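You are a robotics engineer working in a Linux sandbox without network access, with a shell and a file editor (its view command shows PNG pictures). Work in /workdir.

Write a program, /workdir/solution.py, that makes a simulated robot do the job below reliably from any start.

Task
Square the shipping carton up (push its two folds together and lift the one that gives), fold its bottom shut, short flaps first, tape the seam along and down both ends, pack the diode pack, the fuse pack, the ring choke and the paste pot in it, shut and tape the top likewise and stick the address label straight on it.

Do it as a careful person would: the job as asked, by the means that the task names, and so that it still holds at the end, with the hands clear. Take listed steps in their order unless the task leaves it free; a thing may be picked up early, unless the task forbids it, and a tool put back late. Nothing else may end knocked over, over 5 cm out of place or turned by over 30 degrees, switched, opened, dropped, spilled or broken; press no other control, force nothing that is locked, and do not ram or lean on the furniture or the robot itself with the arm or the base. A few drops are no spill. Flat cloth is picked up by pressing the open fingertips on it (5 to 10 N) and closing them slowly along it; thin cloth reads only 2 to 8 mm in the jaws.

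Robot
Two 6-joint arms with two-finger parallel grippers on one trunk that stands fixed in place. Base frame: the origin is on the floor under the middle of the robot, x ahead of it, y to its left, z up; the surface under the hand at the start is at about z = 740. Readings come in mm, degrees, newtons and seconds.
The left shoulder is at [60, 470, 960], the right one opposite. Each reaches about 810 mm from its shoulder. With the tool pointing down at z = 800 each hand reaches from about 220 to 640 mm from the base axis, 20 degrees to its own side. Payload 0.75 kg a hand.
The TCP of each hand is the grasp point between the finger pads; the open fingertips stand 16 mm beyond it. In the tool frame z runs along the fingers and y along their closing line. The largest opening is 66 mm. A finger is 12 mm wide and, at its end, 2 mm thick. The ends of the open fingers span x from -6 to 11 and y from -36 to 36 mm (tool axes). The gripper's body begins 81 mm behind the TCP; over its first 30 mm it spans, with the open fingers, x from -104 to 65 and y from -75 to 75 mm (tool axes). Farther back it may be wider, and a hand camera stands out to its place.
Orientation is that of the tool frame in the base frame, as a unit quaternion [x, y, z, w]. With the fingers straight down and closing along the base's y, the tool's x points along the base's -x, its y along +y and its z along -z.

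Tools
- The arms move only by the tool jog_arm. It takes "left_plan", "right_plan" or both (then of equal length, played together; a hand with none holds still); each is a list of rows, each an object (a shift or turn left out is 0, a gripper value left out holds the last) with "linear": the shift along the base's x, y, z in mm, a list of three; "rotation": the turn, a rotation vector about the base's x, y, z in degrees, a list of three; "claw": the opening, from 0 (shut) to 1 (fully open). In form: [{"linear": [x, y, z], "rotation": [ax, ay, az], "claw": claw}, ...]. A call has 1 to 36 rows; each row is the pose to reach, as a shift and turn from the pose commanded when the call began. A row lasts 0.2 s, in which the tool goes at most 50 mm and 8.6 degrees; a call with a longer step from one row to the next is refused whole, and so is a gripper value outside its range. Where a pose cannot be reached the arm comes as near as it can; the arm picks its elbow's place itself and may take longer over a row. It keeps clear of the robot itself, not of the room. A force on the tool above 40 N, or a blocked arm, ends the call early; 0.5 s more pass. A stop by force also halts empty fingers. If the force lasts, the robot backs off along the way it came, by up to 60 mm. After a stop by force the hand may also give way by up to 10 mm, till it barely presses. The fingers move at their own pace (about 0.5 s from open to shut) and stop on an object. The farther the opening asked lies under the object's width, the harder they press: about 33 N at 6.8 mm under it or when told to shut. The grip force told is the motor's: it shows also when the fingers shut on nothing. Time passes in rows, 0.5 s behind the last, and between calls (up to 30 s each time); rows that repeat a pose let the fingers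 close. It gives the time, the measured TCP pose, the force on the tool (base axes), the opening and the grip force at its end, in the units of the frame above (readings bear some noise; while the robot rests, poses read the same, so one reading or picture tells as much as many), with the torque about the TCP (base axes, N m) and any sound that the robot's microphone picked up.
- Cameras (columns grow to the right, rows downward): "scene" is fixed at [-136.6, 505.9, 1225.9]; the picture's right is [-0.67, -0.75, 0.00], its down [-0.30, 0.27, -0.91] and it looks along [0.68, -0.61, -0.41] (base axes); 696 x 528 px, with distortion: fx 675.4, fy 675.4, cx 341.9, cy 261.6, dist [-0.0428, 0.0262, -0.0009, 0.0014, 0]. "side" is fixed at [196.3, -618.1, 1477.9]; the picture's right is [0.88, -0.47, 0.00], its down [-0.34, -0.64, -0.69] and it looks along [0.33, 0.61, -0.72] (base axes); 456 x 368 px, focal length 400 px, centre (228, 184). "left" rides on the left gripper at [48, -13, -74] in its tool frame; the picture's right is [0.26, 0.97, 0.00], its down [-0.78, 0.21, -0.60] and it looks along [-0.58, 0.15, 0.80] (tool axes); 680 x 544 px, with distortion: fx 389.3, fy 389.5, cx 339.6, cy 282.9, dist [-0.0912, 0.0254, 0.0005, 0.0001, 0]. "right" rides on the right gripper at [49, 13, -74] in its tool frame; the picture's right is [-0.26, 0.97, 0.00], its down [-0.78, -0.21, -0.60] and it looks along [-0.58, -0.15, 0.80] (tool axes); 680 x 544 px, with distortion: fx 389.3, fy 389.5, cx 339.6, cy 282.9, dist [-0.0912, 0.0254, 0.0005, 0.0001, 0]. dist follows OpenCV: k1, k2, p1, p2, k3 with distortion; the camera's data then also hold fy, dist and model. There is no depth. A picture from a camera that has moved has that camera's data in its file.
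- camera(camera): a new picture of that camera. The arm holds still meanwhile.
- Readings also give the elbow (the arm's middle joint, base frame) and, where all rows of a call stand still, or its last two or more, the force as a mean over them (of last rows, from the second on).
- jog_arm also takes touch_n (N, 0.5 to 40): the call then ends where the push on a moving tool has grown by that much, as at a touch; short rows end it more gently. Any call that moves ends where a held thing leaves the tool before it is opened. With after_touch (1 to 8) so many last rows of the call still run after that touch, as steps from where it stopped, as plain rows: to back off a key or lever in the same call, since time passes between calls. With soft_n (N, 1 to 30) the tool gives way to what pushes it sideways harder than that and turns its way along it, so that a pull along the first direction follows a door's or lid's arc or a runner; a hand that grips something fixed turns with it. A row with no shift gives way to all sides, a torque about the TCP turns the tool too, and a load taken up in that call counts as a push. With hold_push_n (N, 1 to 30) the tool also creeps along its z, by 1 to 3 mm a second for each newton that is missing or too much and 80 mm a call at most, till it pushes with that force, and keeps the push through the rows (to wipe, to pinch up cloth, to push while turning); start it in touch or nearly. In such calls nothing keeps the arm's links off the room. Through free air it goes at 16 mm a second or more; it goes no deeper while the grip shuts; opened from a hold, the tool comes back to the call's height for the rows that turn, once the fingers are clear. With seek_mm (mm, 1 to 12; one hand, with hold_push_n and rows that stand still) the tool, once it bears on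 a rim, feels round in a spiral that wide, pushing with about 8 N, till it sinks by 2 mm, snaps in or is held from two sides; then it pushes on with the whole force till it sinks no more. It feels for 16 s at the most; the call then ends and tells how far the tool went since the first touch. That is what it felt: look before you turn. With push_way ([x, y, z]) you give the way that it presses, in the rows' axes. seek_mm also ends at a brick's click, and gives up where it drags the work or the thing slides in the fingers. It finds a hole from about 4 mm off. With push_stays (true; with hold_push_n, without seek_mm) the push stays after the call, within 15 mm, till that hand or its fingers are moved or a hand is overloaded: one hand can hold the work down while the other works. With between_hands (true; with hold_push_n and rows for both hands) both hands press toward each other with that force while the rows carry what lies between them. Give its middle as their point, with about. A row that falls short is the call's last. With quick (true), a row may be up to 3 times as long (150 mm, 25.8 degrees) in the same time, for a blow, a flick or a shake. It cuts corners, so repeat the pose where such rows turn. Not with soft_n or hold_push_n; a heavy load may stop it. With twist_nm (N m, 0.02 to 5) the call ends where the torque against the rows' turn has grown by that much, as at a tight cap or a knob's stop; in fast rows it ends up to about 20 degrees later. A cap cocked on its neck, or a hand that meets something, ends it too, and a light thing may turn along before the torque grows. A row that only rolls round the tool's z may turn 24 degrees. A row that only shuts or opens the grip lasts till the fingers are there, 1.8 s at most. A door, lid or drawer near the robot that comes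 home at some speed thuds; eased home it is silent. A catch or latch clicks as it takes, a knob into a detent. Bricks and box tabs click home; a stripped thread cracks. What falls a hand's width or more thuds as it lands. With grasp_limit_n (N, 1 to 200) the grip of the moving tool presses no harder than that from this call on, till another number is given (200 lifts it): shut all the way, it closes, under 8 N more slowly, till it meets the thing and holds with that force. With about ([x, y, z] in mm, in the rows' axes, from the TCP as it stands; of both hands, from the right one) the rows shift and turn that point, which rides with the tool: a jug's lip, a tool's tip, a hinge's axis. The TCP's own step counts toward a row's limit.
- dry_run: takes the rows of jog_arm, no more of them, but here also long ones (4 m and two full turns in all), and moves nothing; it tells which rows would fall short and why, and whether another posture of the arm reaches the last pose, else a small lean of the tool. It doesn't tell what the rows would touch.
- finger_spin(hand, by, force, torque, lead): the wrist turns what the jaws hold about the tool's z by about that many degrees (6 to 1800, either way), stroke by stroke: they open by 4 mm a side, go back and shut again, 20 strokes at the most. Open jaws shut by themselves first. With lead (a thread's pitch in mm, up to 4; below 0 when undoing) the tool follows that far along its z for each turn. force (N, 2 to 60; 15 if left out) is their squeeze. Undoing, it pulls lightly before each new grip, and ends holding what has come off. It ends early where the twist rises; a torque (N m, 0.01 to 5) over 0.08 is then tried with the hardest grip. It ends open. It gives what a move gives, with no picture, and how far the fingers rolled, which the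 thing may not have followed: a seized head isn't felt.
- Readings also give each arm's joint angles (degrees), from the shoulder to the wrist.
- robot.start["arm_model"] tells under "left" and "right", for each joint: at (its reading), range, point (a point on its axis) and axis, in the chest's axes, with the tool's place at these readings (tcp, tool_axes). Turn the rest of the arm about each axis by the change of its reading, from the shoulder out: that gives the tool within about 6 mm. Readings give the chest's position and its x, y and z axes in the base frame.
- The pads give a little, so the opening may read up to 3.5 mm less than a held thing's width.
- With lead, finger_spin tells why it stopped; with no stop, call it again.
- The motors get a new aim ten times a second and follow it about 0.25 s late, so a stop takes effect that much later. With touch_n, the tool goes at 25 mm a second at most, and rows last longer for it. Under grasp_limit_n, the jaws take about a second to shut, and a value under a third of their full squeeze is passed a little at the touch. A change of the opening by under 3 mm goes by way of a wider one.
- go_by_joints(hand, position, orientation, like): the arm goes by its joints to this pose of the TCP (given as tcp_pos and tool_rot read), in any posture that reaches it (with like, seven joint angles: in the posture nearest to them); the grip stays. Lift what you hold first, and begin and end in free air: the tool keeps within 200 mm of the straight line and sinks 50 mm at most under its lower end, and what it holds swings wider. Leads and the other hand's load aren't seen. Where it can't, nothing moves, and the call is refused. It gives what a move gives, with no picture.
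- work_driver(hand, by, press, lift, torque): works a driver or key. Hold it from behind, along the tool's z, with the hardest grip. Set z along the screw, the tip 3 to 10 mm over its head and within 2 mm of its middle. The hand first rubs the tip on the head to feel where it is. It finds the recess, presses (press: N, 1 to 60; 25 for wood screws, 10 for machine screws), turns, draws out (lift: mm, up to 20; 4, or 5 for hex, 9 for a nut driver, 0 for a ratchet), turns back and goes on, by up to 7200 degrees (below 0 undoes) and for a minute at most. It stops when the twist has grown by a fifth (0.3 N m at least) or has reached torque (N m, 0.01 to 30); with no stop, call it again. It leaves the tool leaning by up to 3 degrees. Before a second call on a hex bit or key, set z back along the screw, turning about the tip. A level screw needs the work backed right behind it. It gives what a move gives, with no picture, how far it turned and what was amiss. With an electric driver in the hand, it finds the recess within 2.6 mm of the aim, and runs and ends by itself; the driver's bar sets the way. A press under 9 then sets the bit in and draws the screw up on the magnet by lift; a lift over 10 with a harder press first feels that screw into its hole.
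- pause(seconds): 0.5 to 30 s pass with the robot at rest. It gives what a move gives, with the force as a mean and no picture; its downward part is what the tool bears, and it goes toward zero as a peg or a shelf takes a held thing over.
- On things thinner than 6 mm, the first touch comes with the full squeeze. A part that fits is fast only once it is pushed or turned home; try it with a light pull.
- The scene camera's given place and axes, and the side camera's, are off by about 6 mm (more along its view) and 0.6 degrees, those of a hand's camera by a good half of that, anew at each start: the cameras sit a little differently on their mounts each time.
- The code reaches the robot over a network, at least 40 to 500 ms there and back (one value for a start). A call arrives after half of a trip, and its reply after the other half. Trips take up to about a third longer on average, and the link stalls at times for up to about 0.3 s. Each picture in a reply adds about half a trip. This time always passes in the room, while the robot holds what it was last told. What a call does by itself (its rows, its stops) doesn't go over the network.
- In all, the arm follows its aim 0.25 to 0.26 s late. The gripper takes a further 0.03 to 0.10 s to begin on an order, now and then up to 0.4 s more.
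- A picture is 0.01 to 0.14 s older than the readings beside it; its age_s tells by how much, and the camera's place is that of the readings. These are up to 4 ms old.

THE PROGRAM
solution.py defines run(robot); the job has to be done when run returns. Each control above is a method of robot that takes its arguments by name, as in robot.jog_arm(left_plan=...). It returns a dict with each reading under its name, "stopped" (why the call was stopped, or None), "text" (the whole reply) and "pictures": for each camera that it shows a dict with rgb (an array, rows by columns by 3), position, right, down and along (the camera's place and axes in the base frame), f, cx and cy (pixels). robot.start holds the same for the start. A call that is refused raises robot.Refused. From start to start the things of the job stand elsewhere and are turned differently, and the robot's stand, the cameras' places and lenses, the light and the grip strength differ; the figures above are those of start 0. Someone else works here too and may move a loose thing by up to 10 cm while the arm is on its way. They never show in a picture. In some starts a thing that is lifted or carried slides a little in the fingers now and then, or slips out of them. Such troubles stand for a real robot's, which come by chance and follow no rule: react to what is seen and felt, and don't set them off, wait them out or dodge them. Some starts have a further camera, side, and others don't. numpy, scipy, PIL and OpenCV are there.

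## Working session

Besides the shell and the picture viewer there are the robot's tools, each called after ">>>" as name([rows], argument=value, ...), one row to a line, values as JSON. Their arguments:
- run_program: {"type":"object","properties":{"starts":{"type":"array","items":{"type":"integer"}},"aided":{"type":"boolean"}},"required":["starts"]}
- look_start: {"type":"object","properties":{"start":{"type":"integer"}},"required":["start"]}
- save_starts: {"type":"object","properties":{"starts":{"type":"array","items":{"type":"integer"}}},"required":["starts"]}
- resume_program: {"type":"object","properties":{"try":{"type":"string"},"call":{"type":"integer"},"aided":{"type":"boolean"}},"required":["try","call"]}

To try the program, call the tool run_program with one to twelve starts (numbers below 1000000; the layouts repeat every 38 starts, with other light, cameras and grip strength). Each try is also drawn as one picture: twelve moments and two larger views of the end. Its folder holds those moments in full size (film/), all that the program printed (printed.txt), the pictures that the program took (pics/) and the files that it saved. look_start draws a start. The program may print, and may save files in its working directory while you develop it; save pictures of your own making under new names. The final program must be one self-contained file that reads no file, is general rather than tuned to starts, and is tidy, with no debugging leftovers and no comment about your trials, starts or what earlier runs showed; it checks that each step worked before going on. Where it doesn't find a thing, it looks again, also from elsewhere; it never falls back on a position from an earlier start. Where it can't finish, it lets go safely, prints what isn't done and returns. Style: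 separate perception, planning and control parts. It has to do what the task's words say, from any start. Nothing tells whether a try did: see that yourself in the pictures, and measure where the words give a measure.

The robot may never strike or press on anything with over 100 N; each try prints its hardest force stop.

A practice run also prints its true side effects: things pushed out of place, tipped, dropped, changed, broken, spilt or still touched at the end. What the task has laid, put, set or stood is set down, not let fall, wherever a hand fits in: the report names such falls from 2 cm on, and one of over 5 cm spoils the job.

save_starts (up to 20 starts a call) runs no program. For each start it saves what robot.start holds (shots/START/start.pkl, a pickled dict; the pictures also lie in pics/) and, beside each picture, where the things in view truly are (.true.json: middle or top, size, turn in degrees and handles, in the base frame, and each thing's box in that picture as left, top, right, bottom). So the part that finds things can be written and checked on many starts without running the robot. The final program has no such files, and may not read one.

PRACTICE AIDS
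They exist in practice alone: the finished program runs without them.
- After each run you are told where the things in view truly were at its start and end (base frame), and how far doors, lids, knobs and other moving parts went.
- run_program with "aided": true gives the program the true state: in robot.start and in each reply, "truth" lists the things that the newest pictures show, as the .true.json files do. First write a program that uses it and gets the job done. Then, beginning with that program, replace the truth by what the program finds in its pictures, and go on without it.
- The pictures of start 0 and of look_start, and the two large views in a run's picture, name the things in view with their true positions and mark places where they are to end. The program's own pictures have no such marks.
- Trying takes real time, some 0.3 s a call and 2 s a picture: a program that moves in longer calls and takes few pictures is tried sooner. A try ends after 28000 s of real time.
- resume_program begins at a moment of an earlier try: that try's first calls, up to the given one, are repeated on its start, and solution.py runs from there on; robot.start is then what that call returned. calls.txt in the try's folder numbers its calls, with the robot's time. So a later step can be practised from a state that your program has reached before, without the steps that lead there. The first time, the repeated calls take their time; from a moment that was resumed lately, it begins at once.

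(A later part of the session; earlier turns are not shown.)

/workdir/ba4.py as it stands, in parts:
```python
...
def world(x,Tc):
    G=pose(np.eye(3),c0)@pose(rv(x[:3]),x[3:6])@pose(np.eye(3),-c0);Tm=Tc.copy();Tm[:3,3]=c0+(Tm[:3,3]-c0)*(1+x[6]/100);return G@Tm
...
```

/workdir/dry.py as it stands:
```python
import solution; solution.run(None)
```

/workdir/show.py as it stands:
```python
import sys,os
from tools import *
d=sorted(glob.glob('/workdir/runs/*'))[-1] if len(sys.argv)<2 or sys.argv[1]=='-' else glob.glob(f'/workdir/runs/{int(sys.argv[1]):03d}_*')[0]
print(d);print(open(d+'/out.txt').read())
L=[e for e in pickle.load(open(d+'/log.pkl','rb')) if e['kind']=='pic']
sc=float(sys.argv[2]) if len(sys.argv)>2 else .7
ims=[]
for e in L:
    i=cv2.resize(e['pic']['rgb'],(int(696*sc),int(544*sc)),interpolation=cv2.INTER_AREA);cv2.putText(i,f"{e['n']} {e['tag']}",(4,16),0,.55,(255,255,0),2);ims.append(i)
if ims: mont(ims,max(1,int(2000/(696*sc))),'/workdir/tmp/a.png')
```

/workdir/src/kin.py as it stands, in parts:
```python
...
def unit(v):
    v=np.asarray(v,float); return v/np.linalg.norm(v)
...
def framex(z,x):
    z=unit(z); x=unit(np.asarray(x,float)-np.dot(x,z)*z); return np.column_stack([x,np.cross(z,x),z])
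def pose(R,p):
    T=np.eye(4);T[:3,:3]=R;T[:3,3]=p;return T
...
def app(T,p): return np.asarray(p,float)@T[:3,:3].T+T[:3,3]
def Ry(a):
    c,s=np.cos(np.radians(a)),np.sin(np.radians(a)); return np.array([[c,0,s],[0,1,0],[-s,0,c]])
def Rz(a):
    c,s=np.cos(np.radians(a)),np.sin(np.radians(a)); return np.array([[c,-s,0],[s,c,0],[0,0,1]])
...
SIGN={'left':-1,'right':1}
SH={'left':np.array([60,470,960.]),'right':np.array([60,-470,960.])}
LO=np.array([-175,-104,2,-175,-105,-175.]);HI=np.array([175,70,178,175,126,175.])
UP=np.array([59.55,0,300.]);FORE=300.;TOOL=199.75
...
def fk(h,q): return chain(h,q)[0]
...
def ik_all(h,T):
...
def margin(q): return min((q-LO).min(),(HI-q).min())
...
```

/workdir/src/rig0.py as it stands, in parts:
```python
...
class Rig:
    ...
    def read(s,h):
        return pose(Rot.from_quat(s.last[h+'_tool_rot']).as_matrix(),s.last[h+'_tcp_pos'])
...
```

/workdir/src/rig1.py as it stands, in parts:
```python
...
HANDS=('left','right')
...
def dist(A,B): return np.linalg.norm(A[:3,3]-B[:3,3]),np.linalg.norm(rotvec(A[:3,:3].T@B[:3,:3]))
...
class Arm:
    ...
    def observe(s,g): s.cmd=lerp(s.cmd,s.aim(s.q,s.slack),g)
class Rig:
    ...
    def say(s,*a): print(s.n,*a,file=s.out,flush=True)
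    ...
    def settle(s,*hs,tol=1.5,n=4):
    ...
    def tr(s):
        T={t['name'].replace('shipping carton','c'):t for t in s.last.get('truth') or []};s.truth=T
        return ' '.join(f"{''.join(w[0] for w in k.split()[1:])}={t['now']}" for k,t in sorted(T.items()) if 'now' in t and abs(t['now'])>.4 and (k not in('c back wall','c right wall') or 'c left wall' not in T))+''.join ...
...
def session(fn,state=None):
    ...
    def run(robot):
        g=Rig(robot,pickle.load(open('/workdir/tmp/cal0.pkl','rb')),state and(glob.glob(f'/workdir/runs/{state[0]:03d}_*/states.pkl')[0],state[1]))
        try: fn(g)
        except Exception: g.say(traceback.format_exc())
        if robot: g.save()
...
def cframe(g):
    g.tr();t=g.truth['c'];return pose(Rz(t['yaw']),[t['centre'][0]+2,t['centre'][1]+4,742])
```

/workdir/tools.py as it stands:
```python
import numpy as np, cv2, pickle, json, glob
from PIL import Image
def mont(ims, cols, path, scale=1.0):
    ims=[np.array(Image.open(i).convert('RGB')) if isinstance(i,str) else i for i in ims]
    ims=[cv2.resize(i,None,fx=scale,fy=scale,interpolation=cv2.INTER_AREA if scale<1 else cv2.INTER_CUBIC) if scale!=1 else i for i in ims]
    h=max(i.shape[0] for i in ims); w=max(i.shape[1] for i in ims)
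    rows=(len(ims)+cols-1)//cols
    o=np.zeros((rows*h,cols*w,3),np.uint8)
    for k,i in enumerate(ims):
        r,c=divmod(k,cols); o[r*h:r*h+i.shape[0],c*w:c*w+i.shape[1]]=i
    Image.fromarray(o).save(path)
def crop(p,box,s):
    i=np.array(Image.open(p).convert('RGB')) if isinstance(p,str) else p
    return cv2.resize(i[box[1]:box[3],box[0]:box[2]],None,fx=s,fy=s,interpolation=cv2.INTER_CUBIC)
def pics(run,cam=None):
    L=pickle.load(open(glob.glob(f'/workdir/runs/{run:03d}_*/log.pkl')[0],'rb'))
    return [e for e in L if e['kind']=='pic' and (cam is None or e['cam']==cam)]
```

View /workdir/tmp/a.png

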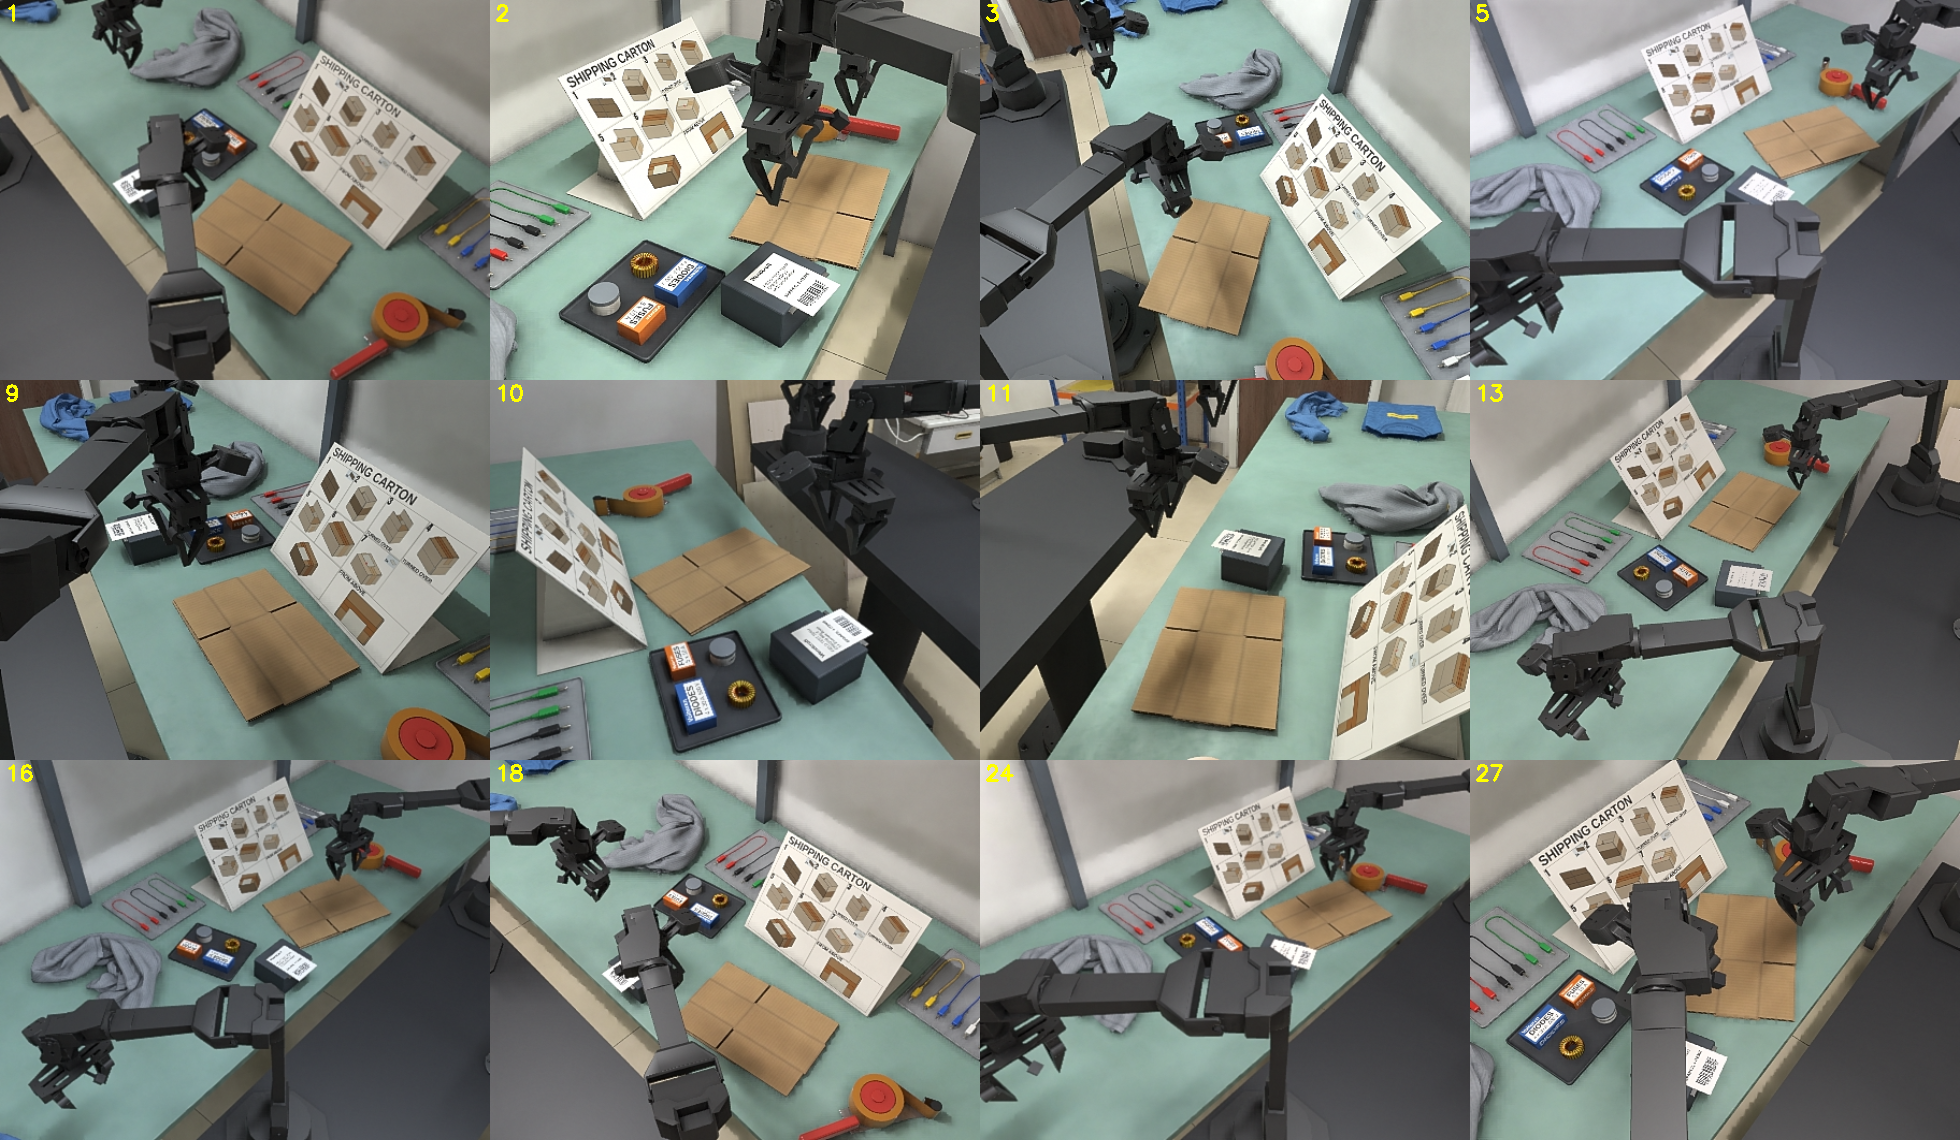

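```bash
cd /workdir; cat > src/world.py <<'E'
from kin import *
def _rot(axis,deg):
    c,s=np.cos(np.radians(deg)),np.sin(np.radians(deg));R=np.zeros((len(deg),3,3));i,j=(axis+1)%3,(axis+2)%3
    R[:,axis,axis]=1;R[:,i,i]=R[:,j,j]=c;R[:,j,i]=s;R[:,i,j]=-s;return R
def fill(lo,hi,r):
    ax=[np.linspace(a+r,b-r,int(np.ceil((b-a-2*r)/(1.25*r)))+1) if b-a>2*r else [(a+b)/2] for a,b in zip(lo,hi)]
    P=np.stack(np.meshgrid(*ax),-1).reshape(-1,3);return np.c_[P,np.full(len(P),r)]
def finger_balls(gap):
    out=[]
    for z,a,b,t in((13,-3,9,4),(6,-4,10,6),(-2,-6,11,9),(-12,-9,14,13),(-25,-14,18,18),(-42,-18,22,22),(-64,-25,29,27)):
        for s in(-1,1):
            y=s*(gap+t)/2;out.append(fill((a,y,z),(b,y,z),max(t/2,3)))
    return np.vstack(out)
def body_balls(h):
    y=13*SIGN[h]
    return np.vstack([fill((-24,-78,-97),(24,78,-97),17),fill((-5,0,-215),(-5,0,-100),36),fill((33,y-21,-86),(66,y+21,-86),16),fill((25,y,-105),(55,y,-105),14),
        fill((-108,-27,-117),(-35,27,-117),22)])
def arm_balls(h,Q,tool):
    Q=np.atleast_2d(Q);s=SIGN[h];R2=_rot(2,s*Q[:,0])@_rot(1,Q[:,1]);E=SH[h]+R2@UP;R3=R2@_rot(1,Q[:,2]);W=E+R3[:,:,2]*FORE
    R6=R3@_rot(2,s*Q[:,3])@_rot(1,Q[:,4])@_rot(2,s*Q[:,5]);P=W+R6[:,:,2]*TOOL
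    f=np.linspace(0,1,8)[None,:,None];fore=E[:,None]*(1-f)+W[:,None]*f
    return np.concatenate([P[:,None]+tool[:,:3]@R6.transpose(0,2,1),fore],1),np.r_[tool[:,3],62,55,45,40,40,40,38,40]
def box(T,lo,hi):
    lo,hi=np.asarray(lo,float),np.asarray(hi,float);return T@pose(np.eye(3),(lo+hi)/2),np.abs(hi-lo)/2
def box_gaps(P,r,boxes):
    out=np.empty(P.shape[:-1]+(len(boxes),))
    for k,(T,half) in enumerate(boxes):
        d=np.abs((P-T[:3,3])@T[:3,:3])-half;m=np.maximum(d,0)
        out[...,k]=np.sqrt((m*m).sum(-1))+np.minimum(d.max(-1),0)-r
    return out
def ball_gaps(P,r,O,ro):
    d2=(P*P).sum(-1)[...,None]+(O*O).sum(-1)-2*P@O.T
    return (np.sqrt(np.maximum(d2,0))-ro).min(-1)-r
I4=np.eye(4)
LEN,WID,WALL,FLAP,BOARD=200.,140.,91.,70.,3.5
def carton_boxes(B,up=(0,0,0,0),down=(0,0,0,0)):
    """B: centre of the box, x along the seam, z toward the end called up; flap angles for +x,-x,+y,-y."""
    out=[]
    for k,(yaw,d,l) in enumerate(((0,LEN/2,WID/2),(180,LEN/2,WID/2),(90,WID/2,LEN/2),(-90,WID/2,LEN/2))):
        F=B@pose(Rz(yaw),[0,0,0]);out.append(box(F,(d,-l-BOARD,-WALL/2),(d+BOARD,l+BOARD,WALL/2)))
        for s,a in((1,up[k]),(-1,down[k])):
            out.append(box(F@pose(Ry(-s*a),[d,0,s*WALL/2]),(0,-l,0),(BOARD,l,s*FLAP)))
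    return out
def rrt(free,a,b,rng,tries=400):
    W=np.array([1.5,1.5,1.2,.5,.6,.3])
    def clear(p,q):
        n=int(np.linalg.norm((q-p)*W)/2.)+2;return free(np.linspace(p,q,n)[1:])
    if clear(a,b).all(): return [a,b]
    trees=[([a],[-1]),([b],[-1])];lo=np.maximum(np.minimum(a,b)-[25,55,45,50,50,50],LO+8);hi=np.minimum(np.maximum(a,b)+[25,10,35,50,50,50],HI-8)
    def grow(t,q):
        k=int(np.argmin((((np.array(t[0])-q)*W)**2).sum(1)));ok=clear(t[0][k],q);n=len(ok) if ok.all() else int(np.argmin(ok))-1
        if n<=0: return False,False
        t[0].append(t[0][k]+(q-t[0][k])*n/len(ok));t[1].append(k);return True,n==len(ok)
    def back(t):
        k=len(t[0])-1;p=[]
        while k>=0: p.append(t[0][k]);k=t[1][k]
        return p
    for i in range(tries):
        s,t=trees[i%2],trees[1-i%2]
        if grow(s,rng.uniform(lo,hi))[0] and grow(t,s[0][-1])[1]:
            path=back(trees[0])[::-1]+back(trees[1])[1:]
            for _ in range(40):
                L=np.r_[0,np.cumsum(np.linalg.norm(np.diff(path,axis=0)*W,axis=1))];u=np.sort(rng.uniform(-.15,1.15,2).clip(0,1))*L[-1]
                p,q=(np.array([np.interp(x,L,c) for c in np.array(path).T]) for x in u)
                if ((L>u[0])&(L<u[1])).any() and clear(p,q).all(): path=[x for x,l in zip(path,L) if l<u[0]]+[p,q]+[x for x,l in zip(path,L) if l>u[1]]
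            return path
def draw(world,arms,path=None,sc=.6):
    ims=[]
    for A,o in((np.array([[0,-1,0],[-1,0,0.]]),(400,850)),(np.array([[0,-1,0],[0,0,-1.]]),(400,1350)),(np.array([[1,0,0],[0,0,-1.]]),(0,1350))):
        im=np.full((int(680*sc),int((1000 if A[0,1] else 850)*sc),3),255,np.uint8);px=lambda P:((P@A.T+o)*sc).round().astype(int)
        for name,bs in world.items():
            for T,h in bs:
                C=px(app(T,np.array([[i,j,k] for i in(-1,1) for j in(-1,1) for k in(-1,1)])*h))
                for a in range(8):
                    for b in(1,2,4):
                        if not a&b: cv2.line(im,tuple(C[a]),tuple(C[a|b]),(170,90,0) if name=='carton' else (150,150,150),1)
        for (P,r),c in zip(arms,((0,0,255),(255,0,0))):
            for p,x in zip(px(P),r): cv2.circle(im,tuple(p),int(x*sc),c,1)
        ims.append(im)
    return np.hstack(ims)
E
cat > src/rig2.py <<'E'
from rig1 import *
import rig1
from world import *
def world0():
    up=unit([147,0,256.]);card=pose(np.column_stack([[0,-1,0],up,np.cross([0,-1,0],up)]),[683,105,749])
    G=pose(Rz(15),[619,-473,771])
    return dict(table=[box(I4,(280,-900,600),(1100,900,742))],stand=[box(I4,(-300,-700,700),(170,700,835))],card=[box(card,(0,-10,-30),(420,297,0))],
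      feeder=[box(pose(Rz(-93),[372,217,742]),(-60,-85,0),(60,59,77))],tray=[box(pose(Rz(-83),[562,204,742]),(-105,-85,0),(105,85,37))],
      gun=[box(G,(-162,4,-29),(-52,114,29)),box(G,(-296,20,-29),(-160,44,20)),box(G,(-60,-14,-29),(14,40,35))])
class Rig2(Rig):
    def __init__(s,*a):
        Rig.__init__(s,*a);s.w=world0();s.held={h:np.zeros((0,4)) for h in HANDS};s.rng=np.random.default_rng(0);s.shots=[];s.gapc={h:s.a[h].gap for h in HANDS}
    def tool(s,h): return np.vstack([finger_balls(s.gapc[h]),s.held[h],body_balls(h)])
    def balls(s,h,Q=None): return arm_balls(h,(s.a[h].qd if Q is None else np.array(Q))+s.a[h].off,s.tool(h))
    def gaps(s,h,Q,other=None):
        P,r=s.balls(h,Q);o='left' if h=='right' else 'right';O,ro=s.balls(o,other)
        d={k:box_gaps(P,r,b).min(-1) for k,b in s.w.items() if b}
        d['arm']=ball_gaps(P,r,O[0],ro) if other is None else np.array([ball_gaps(p,r,x,ro) for p,x in zip(P,O)])
        return d
    def play(s,qs,claw={},**kw):
        for h,c in claw.items(): s.gapc[h]=c*66
        n=max(map(len,qs.values()));Q={h:p+[p[-1]]*(n-len(p)) for h,p in qs.items()}
        for h,p in Q.items():
            d=s.gaps(h,p,Q.get('left' if h=='right' else 'right'));nf=len(finger_balls(0));nh=nf+len(s.held[h])
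            msg=[f'{k}.{part}:{x.min():.0f}@{x.min(1).argmin()}/{n}' for k,v in d.items() for part,x in(('fing',v[:,:nf]),('held',v[:,nf:nh]),('body',v[:,nh:])) if x.size and x.min()<(5 if k!='arm' else 15) and not(k=='carton' and part!='body')]
            if msg and s.r is None: s.say('  near',h,*msg)
        return Rig.play(s,qs,claw,**kw)
    def goto(s,h,T,claw=None,br=None,m=20,hold=0):
        a=s.a[h];q0=a.qd
        if claw is not None: s.gapc[h]=max(claw*66,s.gapc[h])
        c=[T] if T.ndim<2 else sorted([q-a.off for q in ik_all(h,T) if margin(q)>3 and (br is None or q[4]*br>0)],key=lambda q:np.abs(q-q0).sum())
        if not c: raise RuntimeError(f'goto: no ik {h} {T[:3,3]} {ik_all(h,T)}')
        q1=c[0];ends=s.gaps(h,[q0,q1]);W=np.array([1.5,1.5,1.2,.5,.6,.3])
        def free(Q):
            d=s.gaps(h,Q);ok=np.ones(len(Q),bool);far=[np.linalg.norm((Q-q)*W,axis=1) for q in(q0,q1)]
            for k,v in d.items():
                e=ends[k].min(1);ok&=v.min(1)>np.minimum(m,np.minimum(e[0]-1+far[0]*1.5,e[1]-1+far[1]*1.5))
            return ok
        lo={k:round(v[1].min()) for k,v in ends.items() if v[1].min()<8}
        if lo: s.say('goto end near',h,lo)
        way=rrt(free,q0,q1,s.rng)
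        if way is None: raise RuntimeError('no way '+h)
        p=[]
        for x,y in zip(way,way[1:]):
            for n in range(1,200):
                seg=list(np.linspace(x,y,n+1));P=[fk(h,q) for q in seg]
                if np.abs(y-x).max()/n<10 and all(dist(u,v)[0]<30 and dist(u,v)[1]<6.5 for u,v in zip(P,P[1:])): break
            p+=seg[1:]
        ok=s.play({h:p+[p[-1]]*hold},{} if claw is None else {h:claw});a.observe(.4);return ok
    def rep(s,tag,*hs):
        if s.r is None:
            im=draw(s.w,[(P[0],r) for P,r in map(s.balls,HANDS)],sc=.34);cv2.putText(im,tag,(5,15),0,.5,(0,0,0));s.shots.append(im)
        Rig.rep(s,tag,*hs)
    def save(s):
        if s.r: return Rig.save(s)
        sys.path.insert(0,'/workdir');import tools
        if s.shots: tools.mont(s.shots,2,'/workdir/tmp/b.png')
def session(fn,state=None):
    import glob,traceback
    def run(robot):
        g=Rig2(robot,pickle.load(open('/workdir/tmp/cal0.pkl','rb')),state and(glob.glob(f'/workdir/runs/{state[0]:03d}_*/states.pkl')[0],state[1]))
        try: fn(g)
        except Exception: g.say(traceback.format_exc())
        g.save()
    return run
def tframe(g):
    """truth box frame: centre, x along the seam, z toward the top flaps"""
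    g.tr();return g.truth
E
python3 - <<'E'
import sys;sys.path.insert(0,'src')
from rig1 import *
S=pickle.load(open('runs/023_start0/states.pkl','rb'));print(sorted(S)[-5:]);print(S[82].keys())
for t in S[82].get('truth') or []: print(t)
E
cat runs/023_start0/out.txt | tail -5
```

```text
[80, 81, 82, 83, 84]
dict_keys(['left', 'right', 'truth'])
{'name': 'shipping carton', 'centre': [492.0, -34.0, 742.0], 'size': [200.0, 91.0, 4.0], 'yaw': -83.0, 'tilt': 0, 'foot_top_z': [740.0, 743.0]}
{'name': 'diode pack', 'centre': [593.0, 246.0, 759.0], 'size': [80.0, 45.0, 28.0], 'yaw': -83.0, 'tilt': 0, 'foot_top_z': [745.0, 773.0]}
{'name': 'shipping carton inside', 'top': [453.0, -39.0, 813.0], 'size': [188.0, 128.0], 'yaw': -83.0}
{'name': 'fuse pack', 'centre': [604.0, 150.0, 760.0], 'size': [60.0, 40.0, 30.0], 'yaw': -83.0, 'tilt': 0, 'foot_top_z': [745.0, 775.0]}
{'name': 'ring choke', 'centre': [517.0, 240.0, 756.0], 'size': [46.0, 46.0, 22.0], 'yaw': -83.0, 'tilt': 0, 'foot_top_z': [745.0, 767.0]}
{'name': 'paste pot', 'centre': [528.0, 146.0, 760.0], 'size': [46.0, 46.0, 30.0], 'yaw': -83.0, 'tilt': 0, 'foot_top_z': [745.0, 775.0]}
{'name': 'address label', 'centre': [344.0, 214.0, 815.0], 'size': [76.0, 114.0, 0.0], 'yaw': -93.0, 'tilt': 0, 'foot_top_z': [814.0, 816.0]}
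{'name': 'shipping carton front bottom flap', 'centre': [411.0, -43.0, 742.0], 'handles': [[381.0, -14.0, 743.0]], 'moves': 'turns', 'axis': [-0.12, 0.99, 0.0], 'pivot': [447.0, -39.0, 742.0], 'now': 0.8, 'shut_open': [90.0, 0.0]}
{'name': 'shipping carton right bottom flap', 'centre': [427.0, -144.0, 813.0], 'handles': [[400.0, -147.0, 791.0]], 'moves': 'turns', 'axis': [0.0, 0.0, -1.0], 'pivot': [463.0, -140.0, 813.0], 'now': 0.1, 'shut_open': [90.0, 0.0]}
{'name': 'shipping carton right wall', 'centre': [504.0, -135.0, 814.0], 'moves': 'turns', 'axis': [-0.99, -0.12, 0.0], 'pivot': [504.0, -133.0, 743.0], 'now': 90.0, 'shut_open': [90.0, 0.0]}
{'name': 'shipping carton back bottom flap', 'centre': [411.0, -43.0, 885.0], 'handles': [[388.0, -78.0, 885.0]], 'moves': 'turns', 'axis': [0.12, -0.99, 0.0], 'pivot': [447.0, -39.0, 885.0], 'now': 0.0, 'shut_open': [90.0, 0.0]}
{'name': 'shipping carton right top flap', 'centre': [581.0, -126.0, 813.0], 'handles': [[608.0, -123.0, 813.0]], 'moves': 'turns', 'axis': [0.0, 0.0, 1.0], 'pivot': [545.0, -130.0, 813.0], 'now': -0.0, 'shut_open': [90.0, 0.0]}
{'name': 'shipping carton left bottom flap', 'centre': [404.0, 58.0, 814.0], 'handles': [[377.0, 55.0, 836.0]], 'moves': 'turns', 'axis': [0.0, 0.0, 1.0], 'pivot': [439.0, 63.0, 814.0], 'now': 0.0, 'shut_open': [90.0, 0.0]}
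{'name': 'shipping carton back wall', 'centre': [492.0, -34.0, 885.0], 'moves': 'turns', 'axis': [-0.99, -0.12, 0.0], 'pivot': [504.0, -133.0, 883.0], 'now': 90.0, 'shut_open': [90.0, 0.0]}
{'name': 'shipping carton left wall', 'centre': [481.0, 67.0, 814.0], 'moves': 'turns', 'axis': [-0.99, -0.12, 0.0], 'pivot': [481.0, 66.0, 884.0], 'now': 90.0, 'shut_open': [90.0, 0.0]}
{'name': 'shipping carton front top flap', 'centre': [573.0, -25.0, 742.0], 'handles': [[600.0, -21.0, 742.0]], 'moves': 'turns', 'axis': [0.12, -0.99, 0.0], 'pivot': [538.0, -29.0, 742.0], 'now': 0.2, 'shut_open': [90.0, 0.0]}
77 free | r e[ 3 -1 -1] F[12  6 -2] gap40 lw=86.7 c[487.0, -56.0, 742.0]y-83.0t0
78 later | r e[ 2 -1  0] F[ 9  4 -3] gap40 lw=86.7 c[487.0, -56.0, 742.0]y-83.0t0
79 top150 | r e[14  0 22] F[ 5  0 17] gap40 lw=135.0 c[496.0, -38.0, 742.0]y-82.0t0
81 free | r e[ 0 -1 -1] F[12  5 -3] gap40 fbf=0.8 lw=90.0 c[492.0, -34.0, 742.0]y-83.0t0
82 later | r e[ 1 -1  1] F[ 6  2 -2] gap40 fbf=0.8 lw=90.0 c[492.0, -34.0, 742.0]y-83.0t0
```

```bash
cd /workdir; cat >> src/rig2.py <<'E'
def trace(g,h,Ts,br):
    Q=[]
    for T in Ts:
        c=[q for q in ik_all(h,T) if q[4]*br>0]
        if not c: return None
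        Q.append(c[0]-g.a[h].off)
    return np.array(Q)
def rate(g,h,Ts,skip=('arm',),cw=None):
    best=(-99,None,None)
    for br in(1,-1):
        Q=trace(g,h,Ts,br)
        if Q is None: continue
        P,r=g.balls(h,Q);nf=len(finger_balls(0))+len(g.held[h])
        cl={k:box_gaps(P[:,nf*(k=='carton'):],r[nf*(k=='carton'):],b).min() for k,b in g.w.items() if b and k not in skip}
        if cw: cl['carton']=min(box_gaps(p[nf:],r[nf:],b).min() for p,b in zip(P,cw))
        d=dict(lim=min(margin(q) for q in Q),sing=np.abs(Q[:,4]).min()-10,elbow=Q[:,2].min()-25,jump=60-np.abs(np.diff(Q,axis=0)).max() if len(Q)>1 else 60,**cl)
        k=min(d,key=d.get)
        if d[k]>best[0]: best=(round(d[k],1),br,k)
    return best
E
cat > solution.py <<'E'
import sys; sys.path.insert(0,'/workdir/src')
from rig2 import *
def job(g):
    C=cframe(g);u,w,z=C[:3,:3].T
    B=C@pose(np.eye(3),[0,0,73.5])     # box centre
    cb=lambda B:carton_boxes(B@pose(Rx(90),[0,0,0]))
    g.w['carton']=cb(B)
    def hand(h,B,d,az,lean):
        s=SIGN[h];a=np.array([0,-sn(az),cs(az)]);n=np.array([s,0,0.])
        return B@tip(framex(-a*cs(lean)-n*sn(lean),-n),[s*(103.5+d),-5,25],(8,0,16))
    g.path(left=[sh(g.L.goal,-w*40+z*15),sh(g.L.goal,-w*70+z*60)],right=sh(g.R.goal,z*70))
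    Bs=[]
    for a in np.arange(0,91,7.5):
        h=73.5*cs(a)+115*sn(a)+8;s=a/90
        Bs.append(pose(Rz(-83-7*s)@Rx(-a),[B[0,3]*(1-s)+420*s,B[1,3]*(1-s)-90*s,742+h]))
    g.gapc=dict(left=50,right=50);par={}
    for h in HANDS:
        c=sorted([(rate(g,h,[hand(h,b,d,az,le) for b,d in [(B,25)]+[(b,0) for b in Bs]],cw=[cb(b) for b in [B]+Bs]),az,le) for az in(0,15,30,45,60) for le in(35,45,55,65,75)],key=lambda x:-x[0][0])
        g.say(h,c[:5]);par[h]=c[0]
    hands=lambda B,d:{h:hand(h,B,d,*par[h][1:]) for h in HANDS}
    for h,T in hands(B,25).items(): g.goto(h,T,claw=.75,br=par[h][0][1])
    g.settle('left','right');g.rep('over');g.pic('scene')
    g.path(**hands(B,-2),step=8);g.rep('touch');g.path(**hands(B,-14),step=8);g.rep('squeeze')
    P=[hands(b,-14) for b in Bs];g.w['carton']=[]
    g.path(**{h:[p[h] for p in P[:7]] for h in HANDS},step=12);g.rep('45');g.pic('scene')
    g.path(**{h:[p[h] for p in P[7:]] for h in HANDS},step=12);g.rep('90')
    B=pose(Rz(-90)@Rx(-90),[420,-90,742+113]);g.w['carton']=cb(B);g.path(**hands(B,-14),step=4);g.rep('down')
    g.path(**hands(B,30),step=8);g.rep('free');g.pic('scene');g.pic('side')
run=session(job,(23,82))
E
python3 dry.py
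```

```text
82   near left table.fing:-1@0/6 stand.body:3@5/6
82 WARN left margin 7 q5 43 jump 2 [ 76.  63.  62. -71.  43. 107.] [ 82.  55.  66. -66.  49. 105.]
82 left [((np.float64(3.0), -1, 'feeder'), 15, 55), ((np.float64(2.9), 1, 'sing'), 45, 45), ((np.float64(2.6), 1, 'feeder'), 30, 55), ((np.float64(2.5), 1, 'feeder'), 30, 65), ((np.float64(1.3), 1, 'lim'), 30, 45)]
82 right [((np.float64(31.4), 1, 'lim'), 60, 55), ((np.float64(27.8), 1, 'lim'), 45, 55), ((np.float64(27.5), 1, 'lim'), 45, 65), ((np.float64(26.2), 1, 'lim'), 60, 65), ((np.float64(25.0), 1, 'sing'), 45, 45)]
82 goto end near left {'feeder': 3}
82   near left feeder.body:3@44/45
82 WARN left margin 17 q5 1 jump 7 [ 81.  53.  66. -68.  49. 103.] [  29.   33.  106.  -81.  -38. -145.]
82 settle 0 [array([0., 0.]), array([0., 0.])]
82 over [  29.   33.  106.  -81.  -38. -145.] [ 18.  39. 111. 117.  57. -38.]
82   near left feeder.body:4@0/4
82 touch [  32.   35.  101.  -82.  -36. -142.] [ 22.  39. 110. 121.  55. -39.]
82 squeeze [  34.   36.   99.  -82.  -35. -140.] [ 24.  40. 109. 122.  54. -39.]
82 45 [  30.   44.   72. -113.  -69.  -71.] [ 19.  26. 102.  71.  53.  47.]
82 WARN left margin 2 q5 71 jump 3 [  30.   45.   70. -112.  -71.  -67.] [ 31.  68.  45. -99. -93. -34.]
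82 90 [ 31.  68.  45. -99. -93. -34.] [14. 37. 93. 60. 77. 86.]
82 WARN left margin 1 q5 92 jump 0 [ 31.  68.  45. -99. -92. -35.] [ 31.  69.  45. -99. -92. -35.]
82 down [ 31.  69.  45. -99. -92. -35.] [14. 38. 93. 61. 77. 85.]
82 WARN left margin 2 q5 93 jump 2 [ 30.  68.  47. -99. -93. -36.] [  27.   64.   56. -101.  -95.  -42.]
82 free [  27.   64.   56. -101.  -95.  -42.] [ 8. 37. 96. 58. 80. 82.]
```

View /workdir/tmp/b.png

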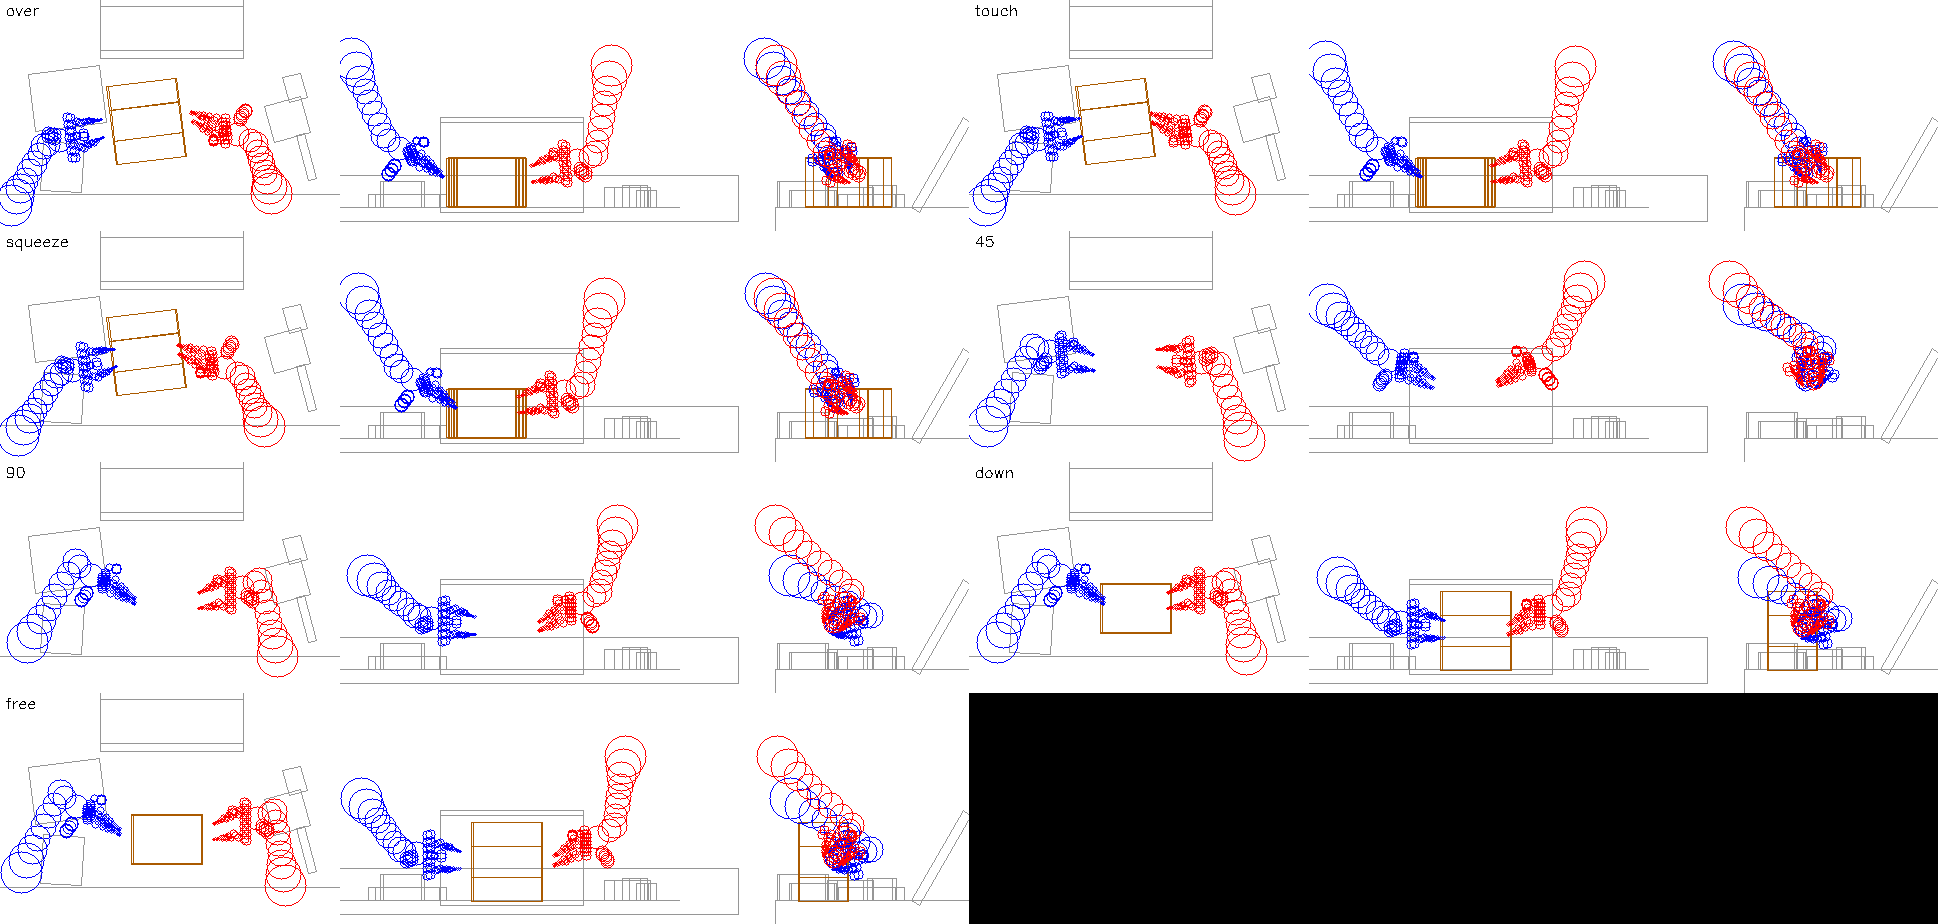

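```bash
cd /workdir; python3 - <<'E'
s=open('solution.py').read()
s=s.replace("""        return B@tip(framex(-a*cs(lean)-n*sn(lean),-n),[s*(103.5+d),-5,25],(8,0,16))""","""        T=B@tip(framex(-a*cs(lean)-n*sn(lean),-n),[s*(103.5+d),0,5],(8,0,16))
        if h=='left': T=tip(Rz(-90)@framex(-a*cs(lean)-n*sn(lean),-n),app(T,(8,0,16)),(8,0,16))
        return T""").replace("left=50,right=50","left=0,right=56").replace("for az in(0,15,30,45,60) for le in(35,45,55,65,75)","for az in(-30,-15,0,15,30,45,60) for le in(35,40,45,55,65,75)").replace("claw=.75,","claw=.85*(h=='right'),").replace("sh(g.L.goal,-w*70+z*60)","sh(g.L.goal,-w*45+z*70)")
open('solution.py','w').write(s)
s=open('src/rig2.py').read()
s=s.replace("round(d[k],1)","int(d[k])")
open('src/rig2.py','w').write(s)
E
python3 dry.py
```

```text
82   near left table.fing:-1@0/6
82 WARN left margin 7 q5 43 jump 2 [ 76.  63.  62. -71.  43. 107.] [ 80.  54.  66. -66.  47. 103.]
82 left [((25, -1, 'carton'), 0, 45), ((23, -1, 'lim'), -15, 45), ((18, -1, 'sing'), 15, 45), ((17, -1, 'tray'), -15, 55), ((17, -1, 'feeder'), 0, 55)]
82 right [((29, 1, 'lim'), 45, 55), ((27, 1, 'lim'), 60, 55), ((25, 1, 'sing'), 45, 45), ((24, 1, 'lim'), 30, 55), ((24, 1, 'sing'), 60, 45)]
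82 WARN left margin 17 q5 0 jump 6 [ 79.  53.  65. -68.  48. 103.] [  28.   39.   89. -119.  -48. -104.]
82 settle 0 [array([0., 0.]), array([0., 0.])]
82 over [  28.   39.   89. -119.  -48. -104.] [ 18.  40. 105. 104.  52. -15.]
82 touch [  31.   42.   85. -120.  -48.  -99.] [ 21.  41. 104. 107.  50. -15.]
82 squeeze [  32.   43.   82. -121.  -48.  -97.] [ 23.  41. 103. 108.  49. -15.]
82 45 [  36.   35.   83. -127.  -48.  -86.] [19. 31. 97. 65. 61. 62.]
82 90 [  41.   36.   85. -124.  -43.  -86.] [14. 40. 92. 61. 85. 97.]
82 down [  41.   37.   86. -122.  -42.  -88.] [14. 42. 92. 61. 84. 95.]
82 free [  37.   33.   94. -119.  -43.  -96.] [ 8. 41. 94. 58. 87. 93.]
```

>>> resume_program(try="023_start0", call=82, aided=true)

```text
start 0: the program ran to its end; ended at 219 s after 15 calls; force stops 0; side effects: none; picture: runs/025_start0/film.png
truly, at the start (base frame, mm): shipping carton middle [476.0, -103.0, 742.0], turned -80.0 degrees; diode pack middle [593.0, 246.0, 759.0], turned -83.0 degrees; shipping carton inside top [437.0, -110.0, 813.0], turned -80.0 degrees; fuse pack middle [604.0, 150.0, 760.0], turned -83.0 degrees; ring choke middle [517.0, 240.0, 756.0], turned -83.0 degrees; paste pot middle [528.0, 146.0, 760.0], turned -83.0 degrees; address label middle [344.0, 214.0, 815.0], turned -93.0 degrees; label feeder middle [370.0, 213.0, 777.0], turned -93.0 degrees; shipping carton left bottom flap middle [395.0, -87.0, 748.0], turned to 0.0 degrees (shut 90.0, open 0.0); shipping carton front bottom flap middle [396.0, -117.0, 742.0], turned to 0.0 degrees (shut 90.0, open 0.0); shipping carton left wall middle [471.0, -74.0, 748.0], turned to 2.0 degrees (shut 90.0, open 0.0); shipping carton back bottom flap middle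 [419.0, -255.0, 751.0], turned to 0.0 degrees (shut 90.0, open 0.0); goods tray middle [560.0, 200.0, 746.0], turned -83.0 degrees; shipping carton left top flap middle [548.0, -61.0, 748.0], turned to 0.0 degrees (shut 90.0, open 0.0); shipping carton right bottom flap middle [428.0, -284.0, 744.0], turned to -0.0 degrees (shut 90.0, open 0.0); shipping carton back wall middle [499.0, -241.0, 751.0], turned to 178.0 degrees (shut 90.0, open 0.0)
truly, at the end (base frame, mm): shipping carton middle [351.0, -94.0, 856.0], turned -90.0 degrees; diode pack middle [593.0, 246.0, 759.0], turned -83.0 degrees; shipping carton inside top [422.0, -94.0, 896.0], turned -90.0 degrees; fuse pack middle [604.0, 150.0, 760.0], turned -83.0 degrees; ring choke middle [517.0, 240.0, 756.0], turned -83.0 degrees; paste pot middle [528.0, 146.0, 760.0], turned -83.0 degrees; address label middle [344.0, 214.0, 815.0], turned -93.0 degrees; shipping carton left wall middle [423.0, 5.0, 856.0], turned to 87.9 degrees (shut 90.0, open 0.0); shipping carton right wall middle [422.0, -199.0, 856.0], turned to 87.9 degrees (shut 90.0, open 0.0); shipping carton left bottom flap middle [423.0, 5.0, 934.0], turned to 0.0 degrees (shut 90.0, open 0.0); shipping carton right top flap middle [422.0, -199.0, 779.0], turned to -0.0 degrees (shut 90.0, open 0.0); shipping carton left top flap middle [423.0, 5.0, 779.0], turned to 0.0 degrees (shut 90.0, open 0.0); shipping carton right bottom flap middle [422.0, -199.0, 934.0], turned to 0.1 degrees (shut 90.0, open 0.0); shipping carton back wall middle [494.0, -99.0, 856.0], turned to 92.1 degrees (shut 90.0, open 0.0); shipping carton front bottom flap middle [351.0, -94.0, 938.0], turned to 0.7 degrees (shut 90.0, open 0.0); shipping carton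 back top flap middle [495.0, -99.0, 775.0], turned to -0.5 degrees (shut 90.0, open 0.0)
truly, parts that move: shipping carton left bottom flap turns from 90 (shut) to 0 (open) degrees: 0 at the start, 0 to 0 on the way, 0 at the end; shipping carton front bottom flap turns from 90 (shut) to 0 (open) degrees: 0 at the start, 0 to 0.7 on the way, 0.7 at the end; shipping carton left wall turns from 90 (shut) to 0 (open) degrees: 2 at the start, 2 to 90 on the way, 87.9 at the end; shipping carton back bottom flap turns from 90 (shut) to 0 (open) degrees: 0 at the start, 0 to 0 on the way, 0 at the end; shipping carton left top flap turns from 90 (shut) to 0 (open) degrees: 0 at the start, 0 to 0 on the way, 0 at the end; shipping carton right bottom flap turns from 90 (shut) to 0 (open) degrees: -0 at the start, -0 to 0.1 on the way, 0.1 at the end; shipping carton back wall turns from 90 (shut) to 0 (open) degrees: 178 at the start, 90 to 178 on the way, 92.1 at the end; shipping carton right wall turns from 90 (shut) to 0 (open) degrees: 90 at the start, 86 to 90 on the way, 87.9 at the end
```

```bash
cd /workdir; python3 show.py - .7
```

```text
/workdir/runs/025_start0
82 WARN left margin 7 q5 43 jump 2 [ 76.  63.  62. -71.  43. 107.] [ 80.  54.  66. -66.  47. 103.]
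83 left [((25, -1, 'carton'), 0, 45), ((23, -1, 'lim'), -15, 45), ((18, -1, 'feeder'), 0, 55), ((18, -1, 'sing'), 15, 45), ((17, -1, 'tray'), -15, 55)]
83 right [((29, 1, 'lim'), 45, 55), ((28, 1, 'lim'), 60, 55), ((25, 1, 'sing'), 45, 45), ((24, 1, 'lim'), 30, 55), ((24, 1, 'lim'), 30, 65)]
83 WARN left margin 18 q5 1 jump 6 [ 80.  52.  65. -68.  47. 102.] [  28.   39.   89. -119.  -48. -103.]
87 settle 1 [array([1.5, 0.5]), array([1.1, 0.2])]
87 over | l e[1 0 1] F[-1  2 -2] gap0 | r e[ 1  0 -1] F[ 5  2 -4] gap56 lw=90.0 c[490.0, -36.0, 742.0]y-84.0t0
89 touch | l e[3 2 2] F[-10   8   4] gap0 | r e[ 3 -4  0] F[-8 -6  4] gap56 lw=87.2 c[493.0, -38.0, 742.0]y-84.0t0
90 squeeze | l e[11 11  2] F[-11  13   7] gap0 | r e[ 13 -18   0] F[ -6 -10   4] gap56 lw=86.0 c[502.0, -38.0, 742.0]y-84.0t0
91 45 | l e[ 11  15 -11] F[ 4  3 -8] gap0 | r e[  9 -14  -3] F[-3 -4 -2] gap56 lw=86.5 c[415.0, -67.0, 821.0]y-87.0t42
93 90 | l e[18 16 -2] F[3 5 5] gap0 | r e[  9 -13  -2] F[-10  -7   2] gap56 lw=88.4 c[358.0, -89.0, 859.0]y-93.0t87
94 down | l e[18 15 -2] F[1 7 4] gap0 | r e[ 10 -13   2] F[-3 -9  6] gap56 btf=0.6 lw=88.7 c[358.0, -91.0, 856.0]y-92.0t90
95 free | l e[ 1 -1 -2] F[11 -8 -6] gap0 | r e[ 0  0 -2] F[ 9  2 -6] gap56 btf=-0.5 fbf=0.7 lw=87.9 c[351.0, -94.0, 856.0]y-90.0t90
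```

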